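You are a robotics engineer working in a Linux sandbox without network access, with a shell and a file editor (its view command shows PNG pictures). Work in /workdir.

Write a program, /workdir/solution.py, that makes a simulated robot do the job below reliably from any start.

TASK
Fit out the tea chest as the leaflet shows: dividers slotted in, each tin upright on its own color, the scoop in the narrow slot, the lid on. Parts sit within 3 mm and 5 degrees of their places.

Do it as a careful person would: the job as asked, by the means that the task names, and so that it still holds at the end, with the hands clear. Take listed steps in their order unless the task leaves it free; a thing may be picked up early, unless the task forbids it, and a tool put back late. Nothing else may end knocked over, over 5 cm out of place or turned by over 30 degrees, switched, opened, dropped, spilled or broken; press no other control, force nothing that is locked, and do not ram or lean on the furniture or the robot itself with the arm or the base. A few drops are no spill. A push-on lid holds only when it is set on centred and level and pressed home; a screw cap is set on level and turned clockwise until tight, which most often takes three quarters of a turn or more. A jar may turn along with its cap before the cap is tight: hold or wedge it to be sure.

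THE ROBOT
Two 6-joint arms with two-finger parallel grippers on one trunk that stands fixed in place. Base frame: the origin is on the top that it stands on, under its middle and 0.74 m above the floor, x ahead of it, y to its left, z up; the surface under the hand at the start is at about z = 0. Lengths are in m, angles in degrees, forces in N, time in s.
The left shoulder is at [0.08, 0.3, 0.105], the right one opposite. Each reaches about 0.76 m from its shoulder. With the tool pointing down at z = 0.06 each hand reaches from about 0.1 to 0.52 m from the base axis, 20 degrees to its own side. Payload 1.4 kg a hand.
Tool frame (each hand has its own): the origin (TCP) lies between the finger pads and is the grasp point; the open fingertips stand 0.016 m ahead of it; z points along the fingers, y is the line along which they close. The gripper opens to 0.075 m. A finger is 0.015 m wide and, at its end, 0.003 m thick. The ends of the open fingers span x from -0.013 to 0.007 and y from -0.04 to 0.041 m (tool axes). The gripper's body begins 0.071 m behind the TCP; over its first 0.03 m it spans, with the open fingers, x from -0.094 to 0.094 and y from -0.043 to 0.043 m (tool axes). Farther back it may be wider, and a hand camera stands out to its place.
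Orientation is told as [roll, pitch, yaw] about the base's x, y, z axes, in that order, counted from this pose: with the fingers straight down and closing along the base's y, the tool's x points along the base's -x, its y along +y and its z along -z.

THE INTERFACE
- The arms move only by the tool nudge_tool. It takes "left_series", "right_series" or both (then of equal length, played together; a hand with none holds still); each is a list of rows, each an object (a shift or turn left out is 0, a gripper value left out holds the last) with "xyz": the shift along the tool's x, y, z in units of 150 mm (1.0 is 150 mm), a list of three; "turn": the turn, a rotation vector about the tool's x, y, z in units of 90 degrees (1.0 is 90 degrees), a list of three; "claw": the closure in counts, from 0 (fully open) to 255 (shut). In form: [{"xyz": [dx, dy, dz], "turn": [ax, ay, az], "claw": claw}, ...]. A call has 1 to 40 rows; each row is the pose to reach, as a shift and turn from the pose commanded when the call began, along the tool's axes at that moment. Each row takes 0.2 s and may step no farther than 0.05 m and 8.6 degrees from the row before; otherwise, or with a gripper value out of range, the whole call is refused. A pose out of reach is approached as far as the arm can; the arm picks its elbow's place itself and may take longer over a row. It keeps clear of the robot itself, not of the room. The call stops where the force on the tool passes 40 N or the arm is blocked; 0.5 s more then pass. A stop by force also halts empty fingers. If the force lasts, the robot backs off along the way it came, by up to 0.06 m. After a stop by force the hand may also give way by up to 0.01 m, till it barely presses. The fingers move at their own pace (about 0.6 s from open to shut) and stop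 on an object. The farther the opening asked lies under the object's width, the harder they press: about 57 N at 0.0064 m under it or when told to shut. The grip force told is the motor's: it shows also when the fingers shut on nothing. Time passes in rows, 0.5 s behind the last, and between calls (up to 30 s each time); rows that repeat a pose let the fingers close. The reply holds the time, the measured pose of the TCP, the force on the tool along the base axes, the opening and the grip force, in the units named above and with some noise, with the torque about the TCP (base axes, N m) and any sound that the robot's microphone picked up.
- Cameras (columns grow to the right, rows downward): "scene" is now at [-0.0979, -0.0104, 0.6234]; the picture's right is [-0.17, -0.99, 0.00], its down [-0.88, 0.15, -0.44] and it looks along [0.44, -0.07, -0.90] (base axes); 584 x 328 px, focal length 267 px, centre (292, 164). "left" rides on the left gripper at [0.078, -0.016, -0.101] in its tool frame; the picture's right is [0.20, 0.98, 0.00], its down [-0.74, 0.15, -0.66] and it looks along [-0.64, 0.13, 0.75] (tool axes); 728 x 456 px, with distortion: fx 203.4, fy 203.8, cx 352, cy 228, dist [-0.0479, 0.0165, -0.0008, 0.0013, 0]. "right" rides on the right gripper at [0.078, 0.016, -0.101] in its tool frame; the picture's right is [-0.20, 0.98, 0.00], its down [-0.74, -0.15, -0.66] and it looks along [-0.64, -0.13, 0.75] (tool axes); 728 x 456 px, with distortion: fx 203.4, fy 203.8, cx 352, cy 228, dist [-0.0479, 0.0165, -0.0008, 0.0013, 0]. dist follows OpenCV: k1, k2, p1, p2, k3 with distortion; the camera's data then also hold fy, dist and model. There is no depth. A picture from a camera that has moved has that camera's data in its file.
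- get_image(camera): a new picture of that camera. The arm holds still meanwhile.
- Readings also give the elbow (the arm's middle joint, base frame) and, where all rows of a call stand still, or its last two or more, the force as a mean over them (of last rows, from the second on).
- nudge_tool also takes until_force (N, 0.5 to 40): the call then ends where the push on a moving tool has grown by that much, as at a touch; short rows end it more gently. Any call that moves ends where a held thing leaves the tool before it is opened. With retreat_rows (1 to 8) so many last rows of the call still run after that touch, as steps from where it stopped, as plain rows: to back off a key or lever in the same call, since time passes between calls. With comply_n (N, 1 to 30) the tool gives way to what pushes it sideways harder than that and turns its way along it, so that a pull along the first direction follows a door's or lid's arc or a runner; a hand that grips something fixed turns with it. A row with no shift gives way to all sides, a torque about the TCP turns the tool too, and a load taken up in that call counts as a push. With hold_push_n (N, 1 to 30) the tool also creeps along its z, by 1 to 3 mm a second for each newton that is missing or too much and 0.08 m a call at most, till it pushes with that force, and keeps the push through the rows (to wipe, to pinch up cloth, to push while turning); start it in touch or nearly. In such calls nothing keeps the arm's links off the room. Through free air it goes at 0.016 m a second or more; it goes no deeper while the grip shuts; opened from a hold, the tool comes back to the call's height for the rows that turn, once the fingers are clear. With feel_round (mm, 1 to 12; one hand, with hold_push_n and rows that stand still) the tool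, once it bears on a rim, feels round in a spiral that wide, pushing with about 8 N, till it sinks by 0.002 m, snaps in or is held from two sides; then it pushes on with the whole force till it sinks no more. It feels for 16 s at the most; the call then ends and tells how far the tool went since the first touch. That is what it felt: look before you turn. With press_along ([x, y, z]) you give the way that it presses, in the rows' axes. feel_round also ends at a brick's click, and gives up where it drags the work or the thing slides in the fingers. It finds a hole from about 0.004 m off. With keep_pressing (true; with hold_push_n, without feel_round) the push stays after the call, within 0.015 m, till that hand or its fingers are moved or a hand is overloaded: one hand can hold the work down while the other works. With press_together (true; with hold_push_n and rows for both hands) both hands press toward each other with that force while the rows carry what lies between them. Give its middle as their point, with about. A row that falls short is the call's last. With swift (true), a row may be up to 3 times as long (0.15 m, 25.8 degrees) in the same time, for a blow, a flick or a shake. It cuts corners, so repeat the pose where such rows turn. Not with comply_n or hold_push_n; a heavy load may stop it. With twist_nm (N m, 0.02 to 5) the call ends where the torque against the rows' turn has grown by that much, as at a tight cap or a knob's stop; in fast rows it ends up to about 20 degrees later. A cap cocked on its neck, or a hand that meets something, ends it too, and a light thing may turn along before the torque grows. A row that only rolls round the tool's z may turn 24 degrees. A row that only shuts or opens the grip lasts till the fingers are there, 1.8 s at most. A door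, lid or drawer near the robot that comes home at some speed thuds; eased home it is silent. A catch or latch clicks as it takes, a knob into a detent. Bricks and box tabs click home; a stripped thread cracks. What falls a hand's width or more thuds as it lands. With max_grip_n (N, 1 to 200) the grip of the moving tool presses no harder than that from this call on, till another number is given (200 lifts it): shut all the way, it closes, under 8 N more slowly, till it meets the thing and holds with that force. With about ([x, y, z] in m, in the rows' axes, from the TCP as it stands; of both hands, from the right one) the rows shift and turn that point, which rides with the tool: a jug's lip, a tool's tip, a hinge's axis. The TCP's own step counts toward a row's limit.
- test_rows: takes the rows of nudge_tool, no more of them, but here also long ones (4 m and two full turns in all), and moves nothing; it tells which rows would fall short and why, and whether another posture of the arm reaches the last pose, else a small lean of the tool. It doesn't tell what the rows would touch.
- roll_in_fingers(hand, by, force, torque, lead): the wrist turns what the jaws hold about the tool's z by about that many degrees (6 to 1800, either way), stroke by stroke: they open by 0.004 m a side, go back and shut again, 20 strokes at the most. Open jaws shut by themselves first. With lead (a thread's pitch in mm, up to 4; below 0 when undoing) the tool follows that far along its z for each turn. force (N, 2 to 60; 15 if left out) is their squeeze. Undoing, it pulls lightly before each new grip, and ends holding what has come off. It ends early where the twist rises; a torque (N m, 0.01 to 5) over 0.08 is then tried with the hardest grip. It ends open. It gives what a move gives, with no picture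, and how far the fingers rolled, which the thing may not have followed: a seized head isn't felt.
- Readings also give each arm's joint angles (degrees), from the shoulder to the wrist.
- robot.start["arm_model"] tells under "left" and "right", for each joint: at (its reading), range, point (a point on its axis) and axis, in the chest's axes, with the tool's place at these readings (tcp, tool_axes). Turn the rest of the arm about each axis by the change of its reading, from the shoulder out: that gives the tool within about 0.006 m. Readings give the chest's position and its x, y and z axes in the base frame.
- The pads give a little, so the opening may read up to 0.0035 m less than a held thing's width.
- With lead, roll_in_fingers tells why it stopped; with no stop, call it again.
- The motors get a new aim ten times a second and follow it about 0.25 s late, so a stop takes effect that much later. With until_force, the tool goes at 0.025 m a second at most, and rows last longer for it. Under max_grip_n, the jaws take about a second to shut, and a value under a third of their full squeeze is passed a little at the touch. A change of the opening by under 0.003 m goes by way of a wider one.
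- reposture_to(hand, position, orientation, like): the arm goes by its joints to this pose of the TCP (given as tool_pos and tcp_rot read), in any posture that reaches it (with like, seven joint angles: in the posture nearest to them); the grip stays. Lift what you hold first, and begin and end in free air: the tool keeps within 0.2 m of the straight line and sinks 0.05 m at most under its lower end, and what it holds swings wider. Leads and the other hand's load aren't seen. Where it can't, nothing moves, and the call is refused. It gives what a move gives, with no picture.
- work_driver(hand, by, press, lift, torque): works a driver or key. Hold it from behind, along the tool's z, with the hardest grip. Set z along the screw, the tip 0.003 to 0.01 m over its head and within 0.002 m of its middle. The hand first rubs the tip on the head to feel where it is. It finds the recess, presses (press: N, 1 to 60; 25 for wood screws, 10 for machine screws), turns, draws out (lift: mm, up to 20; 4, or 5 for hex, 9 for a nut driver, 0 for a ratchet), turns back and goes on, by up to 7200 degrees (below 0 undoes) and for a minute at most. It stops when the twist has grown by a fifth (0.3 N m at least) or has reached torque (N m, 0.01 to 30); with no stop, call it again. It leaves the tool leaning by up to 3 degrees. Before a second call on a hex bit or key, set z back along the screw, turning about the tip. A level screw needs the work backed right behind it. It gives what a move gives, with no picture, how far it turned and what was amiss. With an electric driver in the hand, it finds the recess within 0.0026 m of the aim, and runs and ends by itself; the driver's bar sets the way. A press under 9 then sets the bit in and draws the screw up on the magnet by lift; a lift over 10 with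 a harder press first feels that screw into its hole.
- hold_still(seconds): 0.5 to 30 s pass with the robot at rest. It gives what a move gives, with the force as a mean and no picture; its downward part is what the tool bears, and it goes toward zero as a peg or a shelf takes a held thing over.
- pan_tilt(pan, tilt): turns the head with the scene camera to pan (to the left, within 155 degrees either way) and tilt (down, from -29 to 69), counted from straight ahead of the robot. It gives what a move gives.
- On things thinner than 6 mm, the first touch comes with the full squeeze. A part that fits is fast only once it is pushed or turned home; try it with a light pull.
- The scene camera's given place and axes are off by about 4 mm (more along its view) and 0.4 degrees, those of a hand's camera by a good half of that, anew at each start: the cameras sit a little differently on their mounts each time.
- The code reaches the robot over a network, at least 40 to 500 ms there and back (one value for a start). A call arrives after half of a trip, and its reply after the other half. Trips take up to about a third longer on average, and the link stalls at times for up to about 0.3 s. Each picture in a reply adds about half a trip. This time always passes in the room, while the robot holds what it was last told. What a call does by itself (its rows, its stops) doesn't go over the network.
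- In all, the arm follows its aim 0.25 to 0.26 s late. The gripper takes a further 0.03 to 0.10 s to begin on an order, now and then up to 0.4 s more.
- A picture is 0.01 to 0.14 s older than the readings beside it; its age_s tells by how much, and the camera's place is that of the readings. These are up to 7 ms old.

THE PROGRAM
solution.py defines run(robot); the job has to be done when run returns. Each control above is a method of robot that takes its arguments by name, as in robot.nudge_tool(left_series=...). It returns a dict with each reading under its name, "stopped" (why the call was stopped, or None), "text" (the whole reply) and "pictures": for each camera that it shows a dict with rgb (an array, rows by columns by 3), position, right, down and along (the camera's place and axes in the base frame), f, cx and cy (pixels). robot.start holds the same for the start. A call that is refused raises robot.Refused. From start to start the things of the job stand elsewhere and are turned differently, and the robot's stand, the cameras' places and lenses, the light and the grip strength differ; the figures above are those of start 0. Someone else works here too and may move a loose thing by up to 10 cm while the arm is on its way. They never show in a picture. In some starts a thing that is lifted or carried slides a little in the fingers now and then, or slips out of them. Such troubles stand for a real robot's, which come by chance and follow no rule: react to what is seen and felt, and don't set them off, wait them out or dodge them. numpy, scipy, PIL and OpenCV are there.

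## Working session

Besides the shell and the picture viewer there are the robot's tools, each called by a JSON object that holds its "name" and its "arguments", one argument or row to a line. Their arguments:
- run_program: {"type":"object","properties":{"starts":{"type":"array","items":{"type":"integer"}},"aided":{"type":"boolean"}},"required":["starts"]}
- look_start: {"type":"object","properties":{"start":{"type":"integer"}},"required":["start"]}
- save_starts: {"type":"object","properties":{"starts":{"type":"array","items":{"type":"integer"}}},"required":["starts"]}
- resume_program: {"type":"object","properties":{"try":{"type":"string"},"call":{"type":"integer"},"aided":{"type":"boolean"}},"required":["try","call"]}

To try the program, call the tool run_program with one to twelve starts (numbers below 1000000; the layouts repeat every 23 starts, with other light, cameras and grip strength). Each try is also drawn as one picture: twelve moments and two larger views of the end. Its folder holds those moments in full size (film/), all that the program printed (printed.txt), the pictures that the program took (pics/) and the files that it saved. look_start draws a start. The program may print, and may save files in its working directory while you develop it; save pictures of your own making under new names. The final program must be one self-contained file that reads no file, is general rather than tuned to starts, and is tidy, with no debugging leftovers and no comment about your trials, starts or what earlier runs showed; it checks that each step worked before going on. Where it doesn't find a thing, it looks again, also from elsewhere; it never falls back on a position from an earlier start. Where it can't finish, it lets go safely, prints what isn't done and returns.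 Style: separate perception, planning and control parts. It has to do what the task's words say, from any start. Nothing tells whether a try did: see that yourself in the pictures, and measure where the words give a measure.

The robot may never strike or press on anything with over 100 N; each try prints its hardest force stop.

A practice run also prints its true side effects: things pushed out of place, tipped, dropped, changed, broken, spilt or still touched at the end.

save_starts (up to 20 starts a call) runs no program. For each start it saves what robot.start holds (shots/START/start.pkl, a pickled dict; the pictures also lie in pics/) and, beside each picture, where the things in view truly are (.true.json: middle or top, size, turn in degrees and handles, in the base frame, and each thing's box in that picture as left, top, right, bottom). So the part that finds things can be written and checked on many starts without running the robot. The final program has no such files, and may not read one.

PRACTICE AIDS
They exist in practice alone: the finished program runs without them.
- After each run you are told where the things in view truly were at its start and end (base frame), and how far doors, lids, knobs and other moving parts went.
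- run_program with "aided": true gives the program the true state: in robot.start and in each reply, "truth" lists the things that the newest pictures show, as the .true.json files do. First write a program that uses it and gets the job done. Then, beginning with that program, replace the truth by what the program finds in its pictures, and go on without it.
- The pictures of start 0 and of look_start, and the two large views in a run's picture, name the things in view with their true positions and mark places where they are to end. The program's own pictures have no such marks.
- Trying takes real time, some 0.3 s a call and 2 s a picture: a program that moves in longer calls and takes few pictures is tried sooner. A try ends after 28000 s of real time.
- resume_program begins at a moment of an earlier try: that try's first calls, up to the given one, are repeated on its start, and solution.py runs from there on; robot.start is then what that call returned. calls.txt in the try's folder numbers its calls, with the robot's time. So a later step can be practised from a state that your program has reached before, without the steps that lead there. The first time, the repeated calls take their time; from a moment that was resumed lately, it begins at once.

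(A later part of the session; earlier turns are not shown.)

```bash
cd /workdir; ls; wc -l src/*.py; cat src/0_head.py src/1_parts.py
```

```text
dev
pics
runs
shots
solution.py
src
start0
view
   108 src/0_head.py
   330 src/1_parts.py
   209 src/1b_things.py
   252 src/2_perception.py
   285 src/2b_eyes.py
   288 src/3_planning.py
   330 src/4_control.py
   284 src/5_job.py
  2086 total
"""Fits out the tea chest: dividers, tins, scoop and lid, in the leaflet's order.

The scene camera finds the things roughly.  Every grasp and every fit is then steered by a hand
camera, which measures the part and the chest in the same picture, so that the errors of the
arm's readings drop out.  Poses are 4 x 4 matrices in the base frame; lengths are in metres.
"""
from collections import namedtuple
from functools import cached_property

import cv2
import numpy as np
from scipy.spatial.transform import Rotation

# ======================================================================================
# Geometry
# ======================================================================================

X, Y, Z = np.eye(3)
DEG = np.pi / 180
TOOL_DOWN = np.diag([-1.0, 1.0, -1.0])


def pose(rotation=None, position=None):
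    result = np.eye(4)
    if rotation is not None:
        result[:3, :3] = rotation
    if position is not None:
        result[:3, 3] = position
    return result


def turn(vector):
    """Rotation matrix of a rotation vector."""
    return Rotation.from_rotvec(vector).as_matrix()


def turn_of(frame):
    """Rotation vector of a pose."""
    return Rotation.from_matrix(frame[:3, :3]).as_rotvec()


def upright(x=0.0, y=0.0, z=0.0, yaw=0.0):
    c, s = np.cos(yaw), np.sin(yaw)
    return np.array([[c, -s, 0, x], [s, c, 0, y], [0, 0, 1, z], [0, 0, 0, 1.0]])


def yaw_of(frame):
    return np.arctan2(frame[1, 0], frame[0, 0])


def lean_of(frame):
    """Angle between a pose's z axis and the vertical."""
    return np.arccos(np.clip(frame[2, 2], -1, 1))


def inverse(frame):
    return pose(frame[:3, :3].T, -frame[:3, :3].T @ frame[:3, 3])


def carry(frame, points):
    """Points given in a frame, expressed in that frame's parent."""
    return np.asarray(points) @ frame[:3, :3].T + frame[:3, 3]


def shifted(frame, offset):
    return pose(frame[:3, :3], frame[:3, 3] + offset)


def blend(start, end, share):
    """The pose that lies a share of the way from start to end."""
    rotation = start[:3, :3] @ turn(share * turn_of(inverse(start) @ end))
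    return pose(rotation, start[:3, 3] + share * (end[:3, 3] - start[:3, 3]))


def gap_between(a, b):
    """Distance and angle between two poses."""
    return np.linalg.norm(a[:3, 3] - b[:3, 3]), np.linalg.norm(turn_of(inverse(a) @ b))


def stray(points, a, b):
    """How far apart sideways the points of a thing lie at two of its poses."""
    return np.linalg.norm((carry(a, points) - carry(b, points))[:, :2], axis=1).max()


def nearest_rotation(matrix):
    u, _, v = np.linalg.svd(matrix)
    return u @ v


def grid(xs, ys, zs):
    return np.stack(np.meshgrid(xs, ys, zs, indexing="ij"), -1).reshape(-1, 3).astype(float)


def circle(radius, z, count=48):
    angles = np.arange(count) * 2 * np.pi / count
    return np.stack([radius * np.cos(angles), radius * np.sin(angles), np.full(count, z)], 1)


def box(x0, x1, y0, y1, z0, z1):
    return np.sort([[x0, y0, z0], [x1, y1, z1]], 0)


def corners(solid):
    return grid(*solid.T)


def ramp(values, low, high):
    return np.clip((values - low) / (high - low), 0, 1)

# ======================================================================================
# What the things look like.  Each has its origin in the middle of its foot.
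# ======================================================================================

FLOOR, LEDGE, RIM = 0.008, 0.039, 0.046      # heights in the chest
PITCH, CELLS_Y, SLOT_Y = 0.057, 0.022, -0.0587
TIN_RADIUS, TIN_HEIGHT = 0.0235, 0.060
DIVIDER_HEIGHT, DIVIDER_HALF = 0.038, 0.0025
REST_PITCH, REST_TOP = 0.036, 0.008
LID_TOP, KNOB_TOP, KNOB_RADIUS = 0.0415, 0.064, 0.011
HANDLE_HALF, HANDLE_TOP, BOWL = 0.0065, 0.017, 0.019      # the scoop's bowl begins at that x

# The leaflet's cells, as (column, row), in the order of its steps.
CELLS = {"blue": (1, 1), "green": (0, 1), "red": (-1, 1),
         "black": (1, -1), "purple": (0, -1), "yellow": (-1, -1)}

# Mixes of red, green and blue (relative to the table) in which a thing stands out.  Those of the
# colours are zero or less for the table, for steel and for white.
PALE = np.array([1, 1, 1]) / 3
TINTS = {"red": np.array([0.9, -0.5, -0.4]), "green": np.array([-0.85, 1.0, -0.2]),
         "blue": np.array([-0.9, 0.0, 0.66]), "yellow": np.array([0.4, 0.4, -0.8]),
         "purple": np.array([0.2, -1.0, 0.68]), "black": -PALE,
         "scoop": np.array([1.0, 0.1, -1.1])}
IN_SHADOW = 0.6      # leniency for edges that a shadow can turn from light to dark


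def cell_centre(colour):
    column, row = CELLS[colour]
    return np.array([column * PITCH, CELLS_Y + row * PITCH / 2])


def line(start, end, side, tint=PALE, leniency=0.0, spacing=0.004):
    """Samples of a straight edge, one row each: place, direction, the side on which the tint is
    stronger, the tint, and how much any other change of colour counts as well."""
    start, end = np.array(start, float), np.array(end, float)
    length = np.linalg.norm(end - start)
    along = (end - start) / length
    count = int(length / spacing) + 1
    trim = min(0.0015, length / 3)
    steps = np.linspace(trim, length - trim, count) if count > 1 else np.array([length / 2])
    rest = np.tile(np.r_[along, side, tint, leniency], (count, 1))
    return np.hstack([start + steps[:, None] * along, rest])


def rectangle(x, y, z, half_x, half_y, tint=PALE, leniency=0.0):
    """A level outline whose inside has more of the tint."""
    return np.vstack(
        [line([x - half_x, y + s * half_y, z], [x + half_x, y + s * half_y, z], -s * Y, tint, leniency)
         for s in (-1, 1)] +
        [line([x + s * half_x, y - half_y, z], [x + s * half_x, y + half_y, z], -s * X, tint, leniency)
         for s in (-1, 1)])


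def loop(points, tint, side=None, spacing=0.003):
    """A level, closed curve that has more of the tint inside, or on the given side."""
    points = np.vstack([points, points[:1]])
    ends = np.r_[0, np.cumsum(np.linalg.norm(np.diff(points, axis=0), axis=1))]
    marks = np.linspace(0, ends[-1], round(ends[-1] / spacing), endpoint=False)
    places = np.column_stack([np.interp(marks, ends, column) for column in points.T])
    along = np.roll(places, -1, 0) - np.roll(places, 1, 0)
    along /= np.linalg.norm(along, axis=1, keepdims=True)
    sides = np.cross(Z, along) if side is None else np.tile(side, (len(places), 1))
    return np.hstack([places, along, sides, np.tile(np.r_[tint, 0], (len(places), 1))])


def oval(x0, x1, half_y, z, corner):
    """Points round a level rectangle with round corners."""
    rim = carry(upright(yaw=np.pi / 32), circle(corner, z, 32))
    rim[:, 0] += np.where(rim[:, 0] > 0, x1 - corner, x0 + corner)
    rim[:, 1] += np.where(rim[:, 1] > 0, half_y - corner, corner - half_y)
    return rim


def rounded_block(x0, x1, half_y, height, corner, bevels):
    """Points on a block with round corners and softened lower and upper edges."""
    rims = []
    for angle in np.linspace(0, np.pi / 2, 4):
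        for bevel, face, way in zip(bevels, (0, height), (1, -1)):
            inset, rise = bevel * (1 - np.sin(angle)), bevel * (1 - np.cos(angle))
            rims.append(oval(x0 + inset, x1 - inset, half_y - inset, face + way * rise, corner - inset))
    return np.vstack(rims)


class Shape:
    """A thing's look: fixed edges, rounded lumps (points, tint) whose outlines depend on the
    view, and the boxes that hide its edges."""

    def __init__(self, edges=(), lumps=(), solids=()):
        self.edges = np.vstack([np.zeros((0, 13)), *edges])
        self.lumps = list(lumps)
        self.solids = np.array(solids).reshape(-1, 2, 3)

    def moved(self, frame):
        """The same shape set into another by a pose that turns it by quarter turns only."""
        edges = self.edges.copy()
        edges[:, :3] = carry(frame, edges[:, :3])
        edges[:, 3:6] = edges[:, 3:6] @ frame[:3, :3].T
        edges[:, 6:9] = edges[:, 6:9] @ frame[:3, :3].T
        return Shape([edges], [(carry(frame, points), tint) for points, tint in self.lumps],
                     [np.sort(carry(frame, solid), 0) for solid in self.solids])

    def __add__(self, other):
        return Shape([self.edges, other.edges], self.lumps + other.lumps,
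                     [*self.solids, *other.solids])


def chest_shape(filled=()):
    """The chest; the patches of the filled cells are covered."""
    inner, back, front, groove = 0.0832, 0.0767, -0.0327, 0.003
    lip_x, lip_y, slot_half = 0.0899, 0.0834, 0.018
    top = RIM - 0.0004
    edges = [rectangle(0, 0, top, lip_x, lip_y),
             rectangle(0, 0, LEDGE, 0.095, 0.0885, -PALE),
             rectangle(0, 0, 0, 0.095, 0.0885, -PALE),
             rectangle(0, SLOT_Y, top, inner, slot_half, -PALE)]
    for colour in CELLS:
        if colour not in filled:
            edges += [rectangle(*cell_centre(colour), FLOOR, 0.0222, 0.0222),
                      rectangle(*cell_centre(colour), FLOOR, 0.0195, 0.0195, -PALE)]
    walls = [(s * X, s * inner * X, Y, [front, CELLS_Y, back]) for s in (-1, 1)]
    walls += [(s * Y, y * Y, X, [-inner, -PITCH / 2, PITCH / 2, inner])
              for s, y in ((1, back), (-1, front))]
    for out, face, along, stops in walls:
        for i, (a, b) in enumerate(zip(stops, stops[1:])):
            a, b = a + groove * (i > 0), b - groove * (i < len(stops) - 2)
            edges.append(line(face + a * along + top * Z, face + b * along + top * Z, out))
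        for stop in stops[1:-1]:
            for s in (-1, 1):
                mouth = face + (stop + s * groove) * along + top * Z
                edges += [line(mouth, mouth + 0.004 * out, s * along),
                          line(mouth, mouth - 0.033 * Z, s * along)]
    solids = [box(-0.095, 0.095, -0.0885, 0.0885, 0, FLOOR),
              box(-lip_x, lip_x, back, lip_y, 0, top),
              box(-lip_x, lip_x, SLOT_Y + slot_half, front, 0, top),
              box(-lip_x, lip_x, -lip_y, SLOT_Y - slot_half, 0, top)]
    for s in (-1, 1):
        solids += [box(s * inner, s * lip_x, -lip_y, lip_y, 0, top),
                   box(s * lip_x, s * 0.095, -0.0885, 0.0885, 0, LEDGE),
                   box(-0.095, 0.095, s * lip_y, s * 0.0885, 0, LEDGE)]
    return Shape(edges, solids=solids)


def divider_shape(half_length, top_notches=(), bottom_notches=()):
    """On top, a darker strip of end grain shows at each end and beside each notch."""
    half, top, notch, grain = DIVIDER_HALF, DIVIDER_HEIGHT, 0.0029, 0.00125

    def pieces(notches):
        stops = [-half_length] + [x + s * notch for x in notches for s in (-1, 1)] + [half_length]
        return list(zip(stops[::2], stops[1::2]))

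    def across(x, side):
        return line([x, -half, top], [x, half, top], side * X, PALE, IN_SHADOW, 0.002)

    edges, solids = [], [box(-half_length, half_length, -half, half, top / 2 - 0.001, top / 2 + 0.001)]
    for a, b in pieces(top_notches):
        edges += [line([a, s * half, top], [b, s * half, top], -s * Y, PALE, IN_SHADOW, 0.002) for s in (-1, 1)]
        edges += [across(x + s * inset, s) for x, s in ((a, 1), (b, -1)) for inset in (0, grain)]
        solids.append(box(a, b, -half, half, top / 2, top))
    for a, b in pieces(bottom_notches):
        edges += [line([a, s * half, 0], [b, s * half, 0], Z, leniency=1) for s in (-1, 1)]
        solids.append(box(a, b, -half, half, 0, top / 2))
    for x in bottom_notches:
        edges += [across(x + s * (notch + inset), s * side) for s in (-1, 1) for inset, side in ((0, -1), (grain, 1))]
    return Shape(edges, solids=solids)


def rest_shape():
    edges = [rectangle(0, 0, z, 0.055, 0.05, -PALE, IN_SHADOW) for z in (0.001, REST_TOP - 0.001)]
    return Shape(edges, solids=[box(-0.055, 0.055, -0.05, 0.05, 0, REST_TOP - 0.001)])


def tin_shape(colour):
    tint, band, body = TINTS[colour], 0.0442, 0.0233
    cap = np.vstack([circle(TIN_RADIUS, band), circle(TIN_RADIUS, TIN_HEIGHT)])
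    can = np.vstack([circle(body, 0.0046), circle(body, band + 0.002)])
    core = [box(-x, x, -y, y, 0, TIN_HEIGHT - 0.001) for x, y, _ in circle(TIN_RADIUS + 0.0004, 0, 32)[1:8]]
    return Shape([loop(circle(0.0221, TIN_HEIGHT), tint), loop(circle(TIN_RADIUS, band), tint, -Z)],
                 [(can, tint), (cap, None)], core)


def scoop_shape():
    tint = TINTS["scoop"]
    handle = rounded_block(-0.075, BOWL + 0.004, HANDLE_HALF, HANDLE_TOP, 0.0035, (0.003, 0.0007))
    bowl = rounded_block(BOWL, 0.075, 0.015, 0.018, 0.0125, (0.0085, 0.0003))
    return Shape([loop(oval(BOWL + 0.0026, 0.0726, 0.0125, 0.0184, 0.011), -PALE)], [(handle, tint), (bowl, tint)])


def lid_shape():
    edges = [rectangle(0, 0, LID_TOP, 0.0713, 0.0648),
             rectangle(0, 0, 0.04, 0.095, 0.0885, leniency=1),
             rectangle(0, 0, 0, 0.095, 0.0885, -PALE)]
    return Shape(edges, solids=[box(-0.095, 0.095, -0.0885, 0.0885, 0, 0.04)])


# A pattern lists likenesses, each with a weight and the spots where it is expected.


def frame_spots(half_x, half_y, z, count=9):
    xs, ys = np.linspace(-half_x, half_x, count), np.linspace(-half_y, half_y, count)
    return np.vstack([grid(xs, [-half_y, half_y], [z]), grid([-half_x, half_x], ys[1:-1], [z])])


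def chest_pattern(filled=()):
    pattern = [("bright", 0.6, frame_spots(0.087, 0.081, RIM)),
               ("bright", 0.2, grid(np.linspace(-0.07, 0.07, 8), [-0.0367], [RIM])),
               ("bright", -0.6, frame_spots(0.094, 0.088, LEDGE + 0.002)),
               ("bright", -0.2, grid(np.linspace(-0.07, 0.07, 8), [SLOT_Y], [RIM]))]
    for colour in CELLS:
        spots = circle(0.016, FLOOR + TIN_HEIGHT * (colour in filled), 8)
        pattern.append((colour, 0.17, spots + np.r_[cell_centre(colour), 0]))
    return pattern


def divider_pattern(rows, foot):
    """Dividers that stand side by side at a height, each given by its half length and its y."""
    top = foot + DIVIDER_HEIGHT
    tops = np.vstack([grid(np.arange(0.004 - half, half, 0.009), [y], [top]) for half, y in rows])
    ends = np.vstack([grid([-half - 0.014, -half - 0.007, half + 0.007, half + 0.014], [y], [top])
                      for half, y in rows])
    return [("bright", 1.3, tops), ("bright", -1.0, np.vstack([tops + 0.008 * Y, tops - 0.008 * Y])),
            ("bright", -0.3, ends), ("maple", 0.2, tops)]


def rest_pattern(rows):
    plate = grid(np.linspace(-0.048, 0.048, 6), [-0.046, -0.018, 0.018, 0.046], [REST_TOP])
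    if rows:
        return divider_pattern(rows, REST_TOP) + [("walnut", 0.3, plate)]
    return [("walnut", 1.0, plate), ("walnut", -1.0, frame_spots(0.064, 0.059, REST_TOP))]


def tin_pattern(colour):
    """A tin's top: a white label between two segments of its colour."""
    label = grid(np.linspace(-0.013, 0.013, 5), [-0.002, 0.002], [TIN_HEIGHT])
    segments = np.vstack([grid([-0.009, 0, 0.009], [-0.014, 0.014], [TIN_HEIGHT]),
                          grid([0], [-0.018, 0.018], [TIN_HEIGHT])])
    contrast = {"black": 0.7, "yellow": 0.1}.get(colour, 0.3)
    return [("bright", contrast, label), ("bright", -contrast, segments), (colour, 1.1 - contrast, segments),
            (colour, -0.3, label), (colour, -0.4, circle(0.03, TIN_HEIGHT, 12))]


def scoop_pattern():
    handle, bowl = np.arange(-0.07, 0.012, 0.008), np.arange(0.028, 0.07, 0.008)
    flanks = grid(handle, [-0.015, 0.015], [0.008])
    around = np.vstack([grid(bowl, [-0.025, 0.025], [0.008]), grid([-0.085, 0.085], [-0.004, 0, 0.004], [0.008])])
    return [("warm", 0.9, grid(handle, [-0.002, 0.002], [0.012])), ("warm", -0.9, flanks),
            ("warm", 0.55, grid(bowl, [-0.011, 0, 0.011], [0.012])), ("warm", -0.55, around),
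            ("table", 0.25, grid(handle, [-0.025, 0.025], [0]))]


def lid_pattern():
    inlay, border = frame_spots(0.066, 0.0595, LID_TOP), frame_spots(0.077, 0.0705, LID_TOP)
    return [("bright", 0.6, inlay), ("bright", -0.6, border), ("maple", 0.2, inlay), ("walnut", 0.3, border),
            ("walnut", 0.2, frame_spots(0.089, 0.0825, 0.04))]


def leaflet_pattern():
    def on_sheet(ys, zs):
        spots = grid([0], ys, zs)
        return spots + 0.5 * spots[:, 2:] * X

    across, up = np.linspace(-0.18, 0.18, 12), np.linspace(0.02, 0.16, 6)
    return [("white", 0.4, on_sheet(across, [0.012])), ("white", -0.4, grid([-0.012], across, [0])),
            ("white", 0.6, on_sheet([-0.2, -0.19, 0.19, 0.2], up)),
            ("white", -0.6, on_sheet([-0.232, -0.222, 0.222, 0.232], up))]


# A finger's section at several depths along the tool: (z, thickness, least x, greatest x).
FINGER = [(0.016, 0.003, -0.008, 0.007), (-0.010, 0.0078, -0.027, 0.008),
          (-0.050, 0.024, -0.062, 0.009), (-0.072, 0.025, -0.094, 0.009)]
HAND_BODY = box(-0.094, 0.012, -0.047, 0.047, -0.105, -0.065)
HAND_MOTOR = box(-0.078, -0.010, -0.034, 0.034, -0.20, -0.105)
HAND_CAMERA = box(0.062, 0.100, -0.036, 0.036, -0.125, -0.088)


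def finger_pieces(opening):
    """The corner points of the convex pieces of both fingers, in the tool frame."""
    pieces = []
    for side in (-1, 1):
        sections = [grid([x0, x1], [side * opening / 2, side * (opening / 2 + thick)], [z])
                    for z, thick, x0, x1 in FINGER]
        pieces += [np.vstack(pair) for pair in zip(sections, sections[1:])]
    return pieces


def finger_shape(side):
    """The outline of the open fingers as the camera of that hand sees it."""
    lines = [([-0.0432, 0.0376, -0.046], [-0.0076, 0.0376, 0.016], Y),
             ([-0.0424, -0.0374, -0.0362], [-0.0069, -0.0374, 0.012], -Y),
             ([-0.002, 0.0277, -0.0706], [-0.002, 0.0013, -0.0706], -Z)]
    for s in (-1, 1):
        lines += [([0.007, s * 0.0424, -0.009], [0.007, s * 0.0604, -0.053], -s * Y),
                  ([0.007, s * 0.04, 0.0098], [0.007, s * 0.04285, -0.006], -s * Y)]
    mirror = np.array([1, -side, 1])
    return Shape([line(mirror * a, mirror * b, mirror * dark, -PALE, spacing=0.002) for a, b, dark in lines])


def finger_points(opening):
    depths = [0.016, 0.012, 0.008, 0.004, 0, -0.005, -0.01, -0.016, -0.023, -0.031, -0.04, -0.05, -0.06]
    table = np.array(FINGER[::-1])
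    points = []
    for z in depths:
        thick, x0, x1 = (np.interp(z, table[:, 0], column) for column in table.T[1:])
        ys = np.outer([-1, 1], [opening / 2, opening / 2 + thick]).ravel()
        points.append(grid(np.linspace(x0, x1, 4), ys, [z]))
    return np.vstack(points)


def hull_points(solid, spacing):
    """Points on the faces of a box."""
    points = grid(*[np.linspace(a, b, int(np.ceil((b - a) / spacing)) + 1) for a, b in solid.T])
    return points[np.isclose(points[:, None], solid).any((1, 2))]


HAND_POINTS = np.vstack([hull_points(solid, 0.04) for solid in (HAND_BODY, HAND_MOTOR, HAND_CAMERA)])
ARM_RADIUS = 0.035


def block(solid, rounding=0.0):
    """A box with rounded upright edges, as middle, half sizes and that radius."""
    return np.r_[solid.mean(0), np.ptp(solid, axis=0) / 2, rounding]


def post(radius, z0, z1):
    return block(box(-radius, radius, -radius, radius, z0, z1), radius)


TRUNK = [(upright(), np.array([post(0.025, 0, 0.7), post(0.045, 0, 0.05)]))] + [
    (upright(0.06, y), np.array([post(0.042, 0, 0.14), block(box(-0.036, 0.036, -0.1, 0.1, -0.01, 0.004))]))
    for y in (-0.3, 0.3)]
```

```bash
cd /workdir; cat src/1b_things.py src/2_perception.py
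```

```text
# ======================================================================================
# The things of the job
# ======================================================================================


class Thing:
    """Something on the table.  What stands in it (parts with their seats) moves along with it.

    A search for its pattern tries the given yaws.  From one score on the thing is likely to be there,
    and from another, to which its edges add, it is sure to be.  A fit of its shape in a new place
    needs enough support, and is checked against its lookalike poses.
    """

    yaws, likely, sure, errors = np.radians(range(0, 360, 4)), 0.85, 1.27, (0.0005, 0.3 * DEG)
    turns, lookalikes, enough = (0,), [], 0.55
    name = shape = pattern = blocks = None

    def __init__(self):
        self.pose = None
        self.contents = {}
        self.measured = None      # where a hand's camera last found it
        self.refuted = []      # places where it was sought in vain since then

    @property
    def top(self):
        return (self.blocks[:, 2] + self.blocks[:, 5]).max()

    def move_to(self, frame):
        self.pose = frame
        for part, seat in self.contents.items():
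            part.pose = None if frame is None else frame @ seat

    def alike(self, frame):
        """Of the poses that look like the given one, the one turned most like the thing's."""
        return max((frame @ upright(yaw=yaw) for yaw in self.turns), key=lambda f: f[:3, 0] @ self.pose[:3, 0])

    def bodies(self, frame):
        """Points on each of the thing's blocks."""
        return [carry(frame, row[:3] + (np.vstack([circle(row[6], z, 12) for z in (-row[5], 0, row[5])]) if row[6]
                                        else hull_points(np.array([-row[3:6], row[3:6]]), 0.02)))
                for row in self.blocks]

    def outline(self, frame):
        return np.vstack(self.bodies(frame))


class Chest(Thing):
    name, errors = "chest", (0.0006, 0.25 * DEG, 0.0006, 0.15 * DEG)
    blocks = np.array([block(solid) for solid in chest_shape().solids])

    @property
    def filled(self):
        return [part.colour for part in self.contents if isinstance(part, Tin)]

    @property
    def shape(self):
        return sum((part.shape.moved(seat) for part, seat in self.contents.items() if isinstance(part, Divider)),
                   chest_shape(self.filled))

    @property
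    def walls(self):
        """The boxes that hide what goes into it."""
        tins = [part.shape.moved(part.seat).solids for part in self.contents if isinstance(part, Tin)]
        return np.vstack([self.shape.solids, *tins])

    @property
    def pattern(self):
        return chest_pattern(self.filled)

    @property
    def sure(self):
        return 1.2 - 0.03 * len(self.filled)


class Rest(Thing):
    name, yaws, errors = "divider rest", np.radians(range(0, 360, 2)), (0.001, 0.5 * DEG)
    sure, enough = 1.2, 0.5
    blocks = np.array([block(box(-0.055, 0.055, -0.05, 0.05, 0, REST_TOP))]
                      + [block(box(s * 0.032, s * 0.05, -0.045, 0.045, 0, 0.02)) for s in (-1, 1)])

    @property
    def shape(self):
        return sum((part.shape.moved(seat) for part, seat in self.contents.items()), rest_shape())

    @property
    def lookalikes(self):
        """It looks much the same when turned about the middle of what stands in it."""
        rows = [seat[1, 3] for seat in self.contents.values()]
        return [upright(0, min(rows) + max(rows), 0, np.pi)] if rows else []

    @property
    def pattern(self):
        return rest_pattern([(part.half_length, seat[1, 3]) for part, seat in self.contents.items()])


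class Leaflet(Thing):
    name, yaws, pattern = "leaflet", np.radians(range(-12, 13, 3)), leaflet_pattern()
    blocks = np.array([block(box(0.5 * z, 0.19, -0.21, 0.21, z, z + 0.03)) for z in np.arange(0, 0.26, 0.03)])


class Part(Thing):
    """A thing that goes into the chest, where it sinks by its depth into its seat.

    It looks the same after each of its turns.  The fingers come to it with the given opening and
    find it that wide.  Play is how well it must be lined up to go in.
    Give is how far it may slide in the fingers (shifts and turns in the tool's axes), and leeway
    how far it may lie from its seat (in its own axes).
    """

    turns, depth, jitter, rise, relay_cost = (0, np.pi), RIM - FLOOR, 0.8, 0.045, 2.5
    give = np.array([0.004, 0.00005, 0.004, 0.05 * DEG, 5 * DEG, 0.05 * DEG])
    leeway = np.array([0.002, 0.002, 0.0002, 0.2 * DEG, 0.2 * DEG, 2 * DEG])
    seat = width = opening = play = None

    def is_home(self, error):
        """Whether the part is near enough to its seat, given its pose counted from there."""
        distance, angle = gap_between(error, upright())
        return distance < 0.0023 and angle < 3 * DEG

    def set_grips(self, x, z, yaws, tilts):
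        """Tool poses with their costs.  The middle of the fingers' last 16 mm is at (x, 0, z);
        the hand's camera is toward the yaw, and the hand leans that way by the tilt."""
        self.grips = np.array([upright(x, 0, z, yaw * DEG) @ pose(turn(tilt * DEG * Y) @ np.diag([1.0, -1, -1]))
                               @ pose(position=-0.008 * Z) for yaw in yaws for tilt in tilts])
        self.grip_costs = [(tilt / (24 if tilt > 0 else 16)) ** 2 for _ in yaws for tilt in tilts]


class Divider(Part):
    width, opening, play, jitter, relay_cost = 2 * DIVIDER_HALF, 0.028, 0.002, 0.3, 12
    leeway = np.array([0.002, 0.001, 0.0001, DEG, 0.05 * DEG, DEG])

    def __init__(self, name, half_length, grip_x, seat, **notches):
        super().__init__()
        self.name, self.half_length, self.seat = name, half_length, seat
        self.shape, self.pattern = divider_shape(half_length, **notches), divider_pattern([(half_length, 0)], 0)
        self.blocks = np.array([block(box(-half_length, half_length, -DIVIDER_HALF, DIVIDER_HALF,
                                          0, DIVIDER_HEIGHT))])
        self.set_grips(grip_x, DIVIDER_HEIGHT - 0.016, [0], range(-24, 37, 6))


class Tin(Part):
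    width, opening, play = 2 * TIN_RADIUS, 0.068, 0.0013
    turns, yaws, errors = tuple(np.radians(range(0, 360, 15))), np.radians(range(0, 180, 15)), (0.0015, 1.5 * DEG)
    blocks = np.array([post(TIN_RADIUS, 0, TIN_HEIGHT)])

    def __init__(self, colour):
        super().__init__()
        self.name, self.colour, self.seat = colour + " tin", colour, upright(*cell_centre(colour), FLOOR)
        self.shape, self.pattern = tin_shape(colour), tin_pattern(colour)
        self.set_grips(0, TIN_HEIGHT - 0.009, [0], range(-12, 49, 6))


class Scoop(Part):
    name, shape, pattern, likely = "scoop", scoop_shape(), scoop_pattern(), 0.91
    width, opening, play = 2 * HANDLE_HALF, 0.036, 0.002
    turns, seat, errors, rise = (0,), upright(0, SLOT_Y, FLOOR), (0.002, 3 * DEG), 0.072
    blocks = np.array([block(box(-0.075, BOWL, -HANDLE_HALF, HANDLE_HALF, 0, HANDLE_TOP)),
                       block(box(BOWL, 0.075, -0.015, 0.015, 0, 0.018))])

    def __init__(self):
        super().__init__()
        self.set_grips(0, 0.0155, [0, 180], range(-12, 31, 6))


class Lid(Part):
    name, shape, pattern, likely, sure = "lid", lid_shape(), lid_pattern(), 0.95, 1.4
    width, opening = 2 * KNOB_RADIUS, 0.05
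    yaws, seat, depth = np.radians(range(0, 180, 4)), upright(0, 0, LEDGE), FLOOR + TIN_HEIGHT - LEDGE
    lookalikes, relay_cost = [upright(yaw=np.pi / 2)], 6
    give = np.array([0.003, 0.001, 0.003, 2 * DEG, 3 * DEG, 3 * DEG])
    blocks = np.array([block(box(-0.095, 0.095, -0.0885, 0.0885, 0, LID_TOP)), post(KNOB_RADIUS, LID_TOP, KNOB_TOP)])

    def __init__(self):
        super().__init__()
        self.set_grips(0, KNOB_TOP - 0.009, range(0, 180, 30), range(-8, 33, 8))

    def is_home(self, error):
        """A lid that lies level and below the top of the lip is held in place by it."""
        return error[2, 3] < 0.0025 and lean_of(error) < 1.3 * DEG and np.hypot(*error[:2, 3]) < 0.005


class Workplace:
    """All things, as far as their places are known."""

    def __init__(self):
        self.chest, self.rest, self.leaflets = Chest(), Rest(), []
        self.dividers = [Divider("long divider", 0.086, 0, upright(0, CELLS_Y, FLOOR),
                                 top_notches=(-PITCH / 2, PITCH / 2))]
        self.dividers += [Divider(f"{order} short divider", 0.0575, -0.02,
                                  upright(s * PITCH / 2, CELLS_Y, FLOOR, np.pi / 2), bottom_notches=(0,))
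                          for order, s in (("first", -1), ("second", 1))]
        self.rest.contents = {part: upright(0, (1 - i) * REST_PITCH, REST_TOP)
                              for i, part in enumerate(self.dividers)}
        self.tins = [Tin(colour) for colour in CELLS]
        self.scoop, self.lid = Scoop(), Lid()
        self.parts = self.dividers + self.tins + [self.scoop, self.lid]

    def others(self, skip=None):
        """The things whose places are known."""
        return [thing for thing in (self.chest, self.rest, *self.leaflets, *self.parts)
                if thing is not skip and thing.pose is not None]

    def obstacles(self, skip=None):
        return [(thing.pose, thing.blocks) for thing in self.others(skip)]

    def holder(self, part):
        """The chest or the rest that a part stands in, else the part itself."""
        return next((thing for thing in (self.chest, self.rest) if part in thing.contents), part)

# ======================================================================================
# Perception
# ======================================================================================

Fit = namedtuple("Fit", "pose support points")


class View:
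    """A picture with its camera.  Its colours are counted relative to the table's."""

    TABLE = grid(np.arange(0.0, 0.52, 0.008), np.arange(-0.6, 0.6, 0.008), [0.0])

    def __init__(self, picture):
        axes = np.array([picture["right"], picture["down"], picture["along"]], float).T
        self.pose = pose(nearest_rotation(axes), picture["position"])
        self.focal = np.array([picture["f"], picture.get("fy", picture["f"])], float)
        self.centre = np.array([picture["cx"], picture["cy"]], float)
        self.distortion = picture.get("dist", [0.0] * 5)
        self.rgb = cv2.GaussianBlur(np.asarray(picture["rgb"], np.float32), (0, 0), 0.6)
        self.size = np.array(self.rgb.shape[1::-1])
        self.blocked = np.zeros(self.rgb.shape[:2], np.uint8)
        self._maps = {}

    def rays(self, points):
        """Undistorted picture coordinates of points, and their depths."""
        local = carry(inverse(self.pose), points)
        return local[..., :2] / np.maximum(local[..., 2:], 1e-3), local[..., 2]

    def pixels(self, points):
        flat = np.clip(self.rays(points)[0], -4, 4)
        x, y = flat[..., 0], flat[..., 1]
        k1, k2, p1, p2, k3 = self.distortion
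        r2 = x * x + y * y
        gain = 1 + r2 * (k1 + r2 * (k2 + r2 * k3))
        bent = np.stack([x * gain + 2 * p1 * x * y + p2 * (r2 + 2 * x * x),
                         y * gain + p1 * (r2 + 2 * y * y) + 2 * p2 * x * y], -1)
        return bent * self.focal + self.centre

    def shows(self, points, blocked=None):
        """Which points lie in the picture and aren't behind something that was marked."""
        pixels = np.rint(self.pixels(points)).astype(int)
        inside = ((pixels >= 3) & (pixels < self.size - 3)).all(-1) & (self.rays(points)[1] > 0.02)
        pixels = np.clip(pixels, 0, self.size - 1)
        blocked = self.blocked if blocked is None else blocked
        return inside & (blocked[pixels[..., 1], pixels[..., 0]] == 0)

    def apart(self, shape, a, b):
        """By how many pixels a shape's edges differ between two poses, on average."""
        points = np.vstack([shape.edges, lump_outlines(self, shape, a)])[:, :3]
        points = points[self.shows(carry(a, points))]
        gaps = np.linalg.norm(self.pixels(carry(a, points)) - self.pixels(carry(b, points)), axis=1)
        return gaps.mean() if len(gaps) else 0.0

    def covered(self, bodies, margin=2):
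        """The blocked pixels, together with those near the outlines of convex bodies."""
        blocked = self.blocked.copy()
        for points in bodies:
            points = points[self.rays(points)[1] > 0.005]
            if len(points) < 3:
                continue
            hull = points[cv2.convexHull(self.rays(points)[0].astype(np.float32), returnPoints=False)[:, 0]]
            shares = np.linspace(0, 1, 6, endpoint=False)[:, None]
            rim = hull[:, None] + shares * (np.roll(hull, -1, 0) - hull)[:, None]
            outline = np.clip(self.pixels(rim.reshape(-1, 3)), -4000, 4000).round().astype(np.int32)
            cv2.fillPoly(blocked, [outline], 1)
            cv2.polylines(blocked, [outline], True, 1, 2 * margin + 1)
        return blocked

    def block_hand(self, tool, opening, margin=4):
        pieces = finger_pieces(opening) + [corners(HAND_BODY), corners(HAND_MOTOR)]
        self.blocked = self.covered([carry(tool, piece) for piece in pieces], margin)

    @cached_property
    def relative(self):
        spots = np.rint(self.pixels(self.TABLE[self.shows(self.TABLE)])).astype(int)
        colours = self.rgb[spots[:, 1], spots[:, 0]] if len(spots) > 50 else self.rgb.reshape(-1, 3)
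        return (self.rgb + 8) / (np.median(colours, 0).astype(np.float32) + 8)

    def likeness(self, name):
        """A picture of how much each pixel looks like a colour or a material."""
        if not self._maps:
            logs = np.log(self.relative)
            a, b, light = logs[..., 0] - logs[..., 1], logs[..., 2] - logs[..., 1], logs.mean(2)
            neutral = ramp(a, 0.06, -0.01) * ramp(a, -0.32, -0.22) * ramp(b, -0.02, 0.06) * ramp(b, 0.42, 0.3)
            self._maps = {
                "red": ramp(a, 0.25, 0.5) * ramp(b, 0.45, 0.3),
                "green": ramp(a, -0.2, -0.4) * ramp(b, 0.12, -0.02),
                "blue": ramp(b - a, 0.45, 0.75) * ramp(a, 0.0, -0.15) * ramp(b, 0.1, 0.25),
                "yellow": ramp(b, -0.3, -0.55) * ramp(a, 0.25, 0.15) * ramp(a, -0.25, -0.15),
                "purple": ramp(b, 0.28, 0.5) * ramp(a, -0.02, 0.1),
                "black": neutral * ramp(light, -0.2, -0.45),
                "bright": ramp(light, -0.6, 0.4),
                "white": neutral * ramp(light, -0.2, 0.1),
                "warm": ramp(a - b, -0.15, 0.45) * ramp(a, 0.45, 0.3) * ramp(a, -0.3, -0.15),
                "walnut": ramp(a, 0.03, 0.12) * ramp(light, -0.15, -0.4) * ramp(a, 0.55, 0.4),
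                "maple": ramp(light, -0.1, 0.25) * ramp(b, 0.05, -0.03) * ramp(b, -0.35, -0.25)
                * ramp(a, 0.14, 0.08) * ramp(a, -0.14, -0.08),
                "table": ramp(np.hypot(a, b), 0.16, 0.08) * ramp(light, -0.6, -0.35),
            }
        return self._maps[name]


def hidden_by(solids, points, eye, slack=0.0004):
    """Which points are hidden from the eye by boxes."""
    if not len(solids) or not len(points):
        return np.zeros(len(points), bool)
    way = eye - points
    way = np.where(np.abs(way) < 1e-9, 1e-9, way)[:, None]
    a = (solids[:, 0] + slack - points[:, None]) / way
    b = (solids[:, 1] - slack - points[:, None]) / way
    enter, leave = np.minimum(a, b).max(2), np.maximum(a, b).min(2)
    return ((leave > np.maximum(enter, 0)) & (enter < 1)).any(1)


def lump_outlines(view, shape, frame, spacing=0.003):
    """Edge samples along the outer outline of a shape's lumps, in the shape's frame."""
    hulls = []
    for points, _ in shape.lumps:
        flat = view.rays(carry(frame, points))[0].astype(np.float32)
        order = cv2.convexHull(flat, returnPoints=False)[:, 0]
        hulls.append((points[order], flat[order]))
    found = [np.zeros((0, 13))]
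    for i, (points, tint) in enumerate(shape.lumps):
        if tint is None:
            continue
        rim = np.vstack([hulls[i][0], hulls[i][0][:1]])
        lengths = np.linalg.norm(np.diff(rim, axis=0), axis=1)
        ends = np.cumsum(lengths)
        marks = np.arange(spacing / 2, ends[-1], spacing)
        piece = np.searchsorted(ends, marks)
        along = (rim[piece + 1] - rim[piece]) / lengths[piece, None]
        places = rim[piece + 1] - (ends[piece] - marks)[:, None] * along
        keep = np.ones(len(places), bool)
        flat = view.rays(carry(frame, places))[0]
        for other, (_, outline) in enumerate(hulls):
            if other != i:
                keep &= [cv2.pointPolygonTest(outline, (float(x), float(y)), True) < -0.008 for x, y in flat]
        found.append(np.hstack([places, along, points.mean(0) - places,
                                np.tile(np.r_[tint, 0], (len(places), 1))])[keep])
    return np.vstack(found)


def match_edges(view, edges, frame, radius):
    """Looks across each edge sample for the edge in the picture.  Gives the pixel found, the
    edge's normal there, and its contrast as it would be in full light."""
    places = carry(frame, edges[:, :3])
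    here = view.pixels(places)
    tangent = view.pixels(places + 1e-4 * edges[:, 3:6] @ frame[:3, :3].T) - here
    length = np.linalg.norm(tangent, axis=1, keepdims=True)
    tangent /= length + 1e-12
    normal = tangent[:, ::-1] * [-1, 1]
    side = view.pixels(places + 1e-4 * edges[:, 6:9] @ frame[:3, :3].T) - here
    normal *= np.where((side * normal).sum(1) < 0, -1, 1)[:, None]

    steps = np.arange(-radius - 1, radius + 1.01, 0.5)
    colours = 0
    for offset in (-1, 0, 1):
        spots = ((here + offset * tangent)[:, None] + steps[:, None] * normal[:, None]).astype(np.float32)
        colours = colours + cv2.remap(view.relative, spots, None, cv2.INTER_CUBIC) / 3
    profile = np.einsum("nsc,nc->ns", colours, edges[:, 9:12])
    profile = np.where(edges[:, 9:12].max(1, keepdims=True) > 0, np.maximum(profile, 0), profile)
    change = np.sqrt(np.square(colours[:, 2:] - colours[:, :-2]).mean(2))
    slope, steps = np.maximum(profile[:, 2:] - profile[:, :-2], edges[:, 12:] * change), steps[1:-1]
    peak = (slope[:, 1:-1] >= slope[:, :-2]) & (slope[:, 1:-1] > slope[:, 2:])
    merit = np.sqrt(slope[:, 1:-1]) * np.exp(-0.5 * (steps[1:-1] / radius) ** 2)
    best, rows = np.argmax(merit * peak, 1) + 1, np.arange(len(edges))
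    a, b, c = slope[rows, best - 1], slope[rows, best], slope[rows, best + 1]
    offsets = steps[best] + 0.25 * np.clip((a - c) / np.minimum(a - 2 * b + c, -1e-9), -1, 1)
    light = 0.2 + 0.8 * ramp(colours[rows, best + 1].mean(1), 0, 1)
    return here + offsets[:, None] * normal, normal, b * peak[rows, best - 1] / light


def fit_shape(view, shape, guess, spread, radii=(6, 4, 2.5, 1.5, 1.5), pivot=None, start=None,
              blocked=None, walls=None):
    """Moves a shape till its edges lie on those in the picture.

    spread holds how far it may be from the guess (three shifts, three turns, in the axes of the
    pivot); start is the first such offset to try; walls, a pose with boxes, may hide edges.
    The support of the result is the share of the visible edges that were found in place, with
    those that run along each of the shape's axes counting alike.
    """
    pivot = guess if pivot is None else pivot
    stiffness = np.diag(1 / np.square(spread))
    offset = np.zeros(6) if start is None else np.array(start, float)
    link, eye = inverse(pivot) @ guess, view.pose[:3, 3]

    def placed():
        return pivot @ pose(turn(offset[3:]), offset[:3]) @ link

    for radius in radii:
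        frame = placed()
        edges = shape.edges[~hidden_by(shape.solids, shape.edges[:, :3], carry(inverse(frame), eye))]
        edges = np.vstack([edges, lump_outlines(view, shape, frame)])
        places = carry(frame, edges[:, :3])
        seen = view.shows(places, blocked)
        if walls is not None:
            back = inverse(walls[0])
            seen &= ~hidden_by(walls[1], carry(back, places), carry(back, eye))
        if seen.sum() < 12:
            return Fit(guess, 0.0, 0)
        edges, places = edges[seen], places[seen]
        found, normal, contrast = match_edges(view, edges, frame, radius)
        trust = ramp(contrast, 0.015, 0.1)
        here = view.pixels(places)
        pull = np.stack([((view.pixels(places + 1e-5 * axis) - here) * normal).sum(1) / 1e-5
                         for axis in pivot[:3, :3].T], 1)
        arms = carry(inverse(pivot), places) - offset[:3]
        jacobian = np.hstack([pull, np.cross(arms, pull)])
        misfit = ((here - found) * normal).sum(1)
        for scale in (0.8, 0.5, 0.35, 0.35):
            weight = trust / (1 + (misfit / (scale * radius)) ** 2) ** 2 / (0.3 * radius) ** 2
            change = -np.linalg.solve(jacobian.T @ (jacobian * weight[:, None]) + stiffness,
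                                      jacobian.T @ (weight * misfit) + stiffness @ offset)
            offset += change
            misfit += jacobian @ change
    agreeing = (np.abs(misfit) < 0.7) & (contrast > 0.03)
    runs = np.abs(edges[:, 3:6]).argmax(1)
    return Fit(placed(), np.average(agreeing, weights=np.minimum(1, 30 / np.bincount(runs)[runs])), agreeing.sum())


def scan(view, pattern, area, step, yaws, count=3, blocked=None, taken=()):
    """Slides a pattern over an area of the table (least and greatest x and y).  A pattern lists
    likenesses, each with a weight and the spots where it's expected.  Gives the best scores
    with their poses, away from the places that are taken by obstacles."""
    pad = int(max(np.hypot(*points.T[:2]).max() for _, _, points in pattern) / step) + 2
    xs, ys = (np.arange(low - pad * step, high + (pad + 0.5) * step, step) for low, high in area)
    sights, layers = {}, []
    for name, weight, points in pattern:
        levels = np.round(points[:, 2] / 0.002) * 0.002
        for z in np.unique(levels):
            if z not in sights:
                plane = grid(xs, ys, [z]).reshape(len(xs), len(ys), 3)
                sights[z] = view.pixels(plane).astype(np.float32), view.shows(plane, blocked)
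            layer = np.where(sights[z][1], cv2.remap(view.likeness(name), sights[z][0], None, cv2.INTER_LINEAR),
                             np.float32(0.3))
            layers.append((layer * np.float32(weight / len(points)), points[levels == z]))
    rows, columns = len(xs) - 2 * pad, len(ys) - 2 * pad
    scores = np.zeros((len(yaws), rows, columns), np.float32)
    for score, yaw in zip(scores, yaws):
        for layer, points in layers:
            for i, j in np.rint(carry(upright(yaw=yaw), points)[:, :2] / step).astype(int) + pad:
                score += layer[i:i + rows, j:j + columns]
    room = distance_to(taken, grid(xs[pad:-pad], ys[pad:-pad], [0.004])).reshape(rows, columns)
    scores[:, room < 0.012] = -np.inf
    peaks, near = [], int(0.012 / step) + 1
    for _ in range(count):
        k, i, j = np.unravel_index(scores.argmax(), scores.shape)
        peaks.append((float(scores[k, i, j]), upright(xs[i + pad], ys[j + pad], 0, yaws[k])))
        alike = np.cos(np.asarray(yaws) - yaws[k]) > np.cos(25 * DEG)
        scores[alike, max(i - near, 0):i + near, max(j - near, 0):j + near] = -np.inf
    return peaks
```

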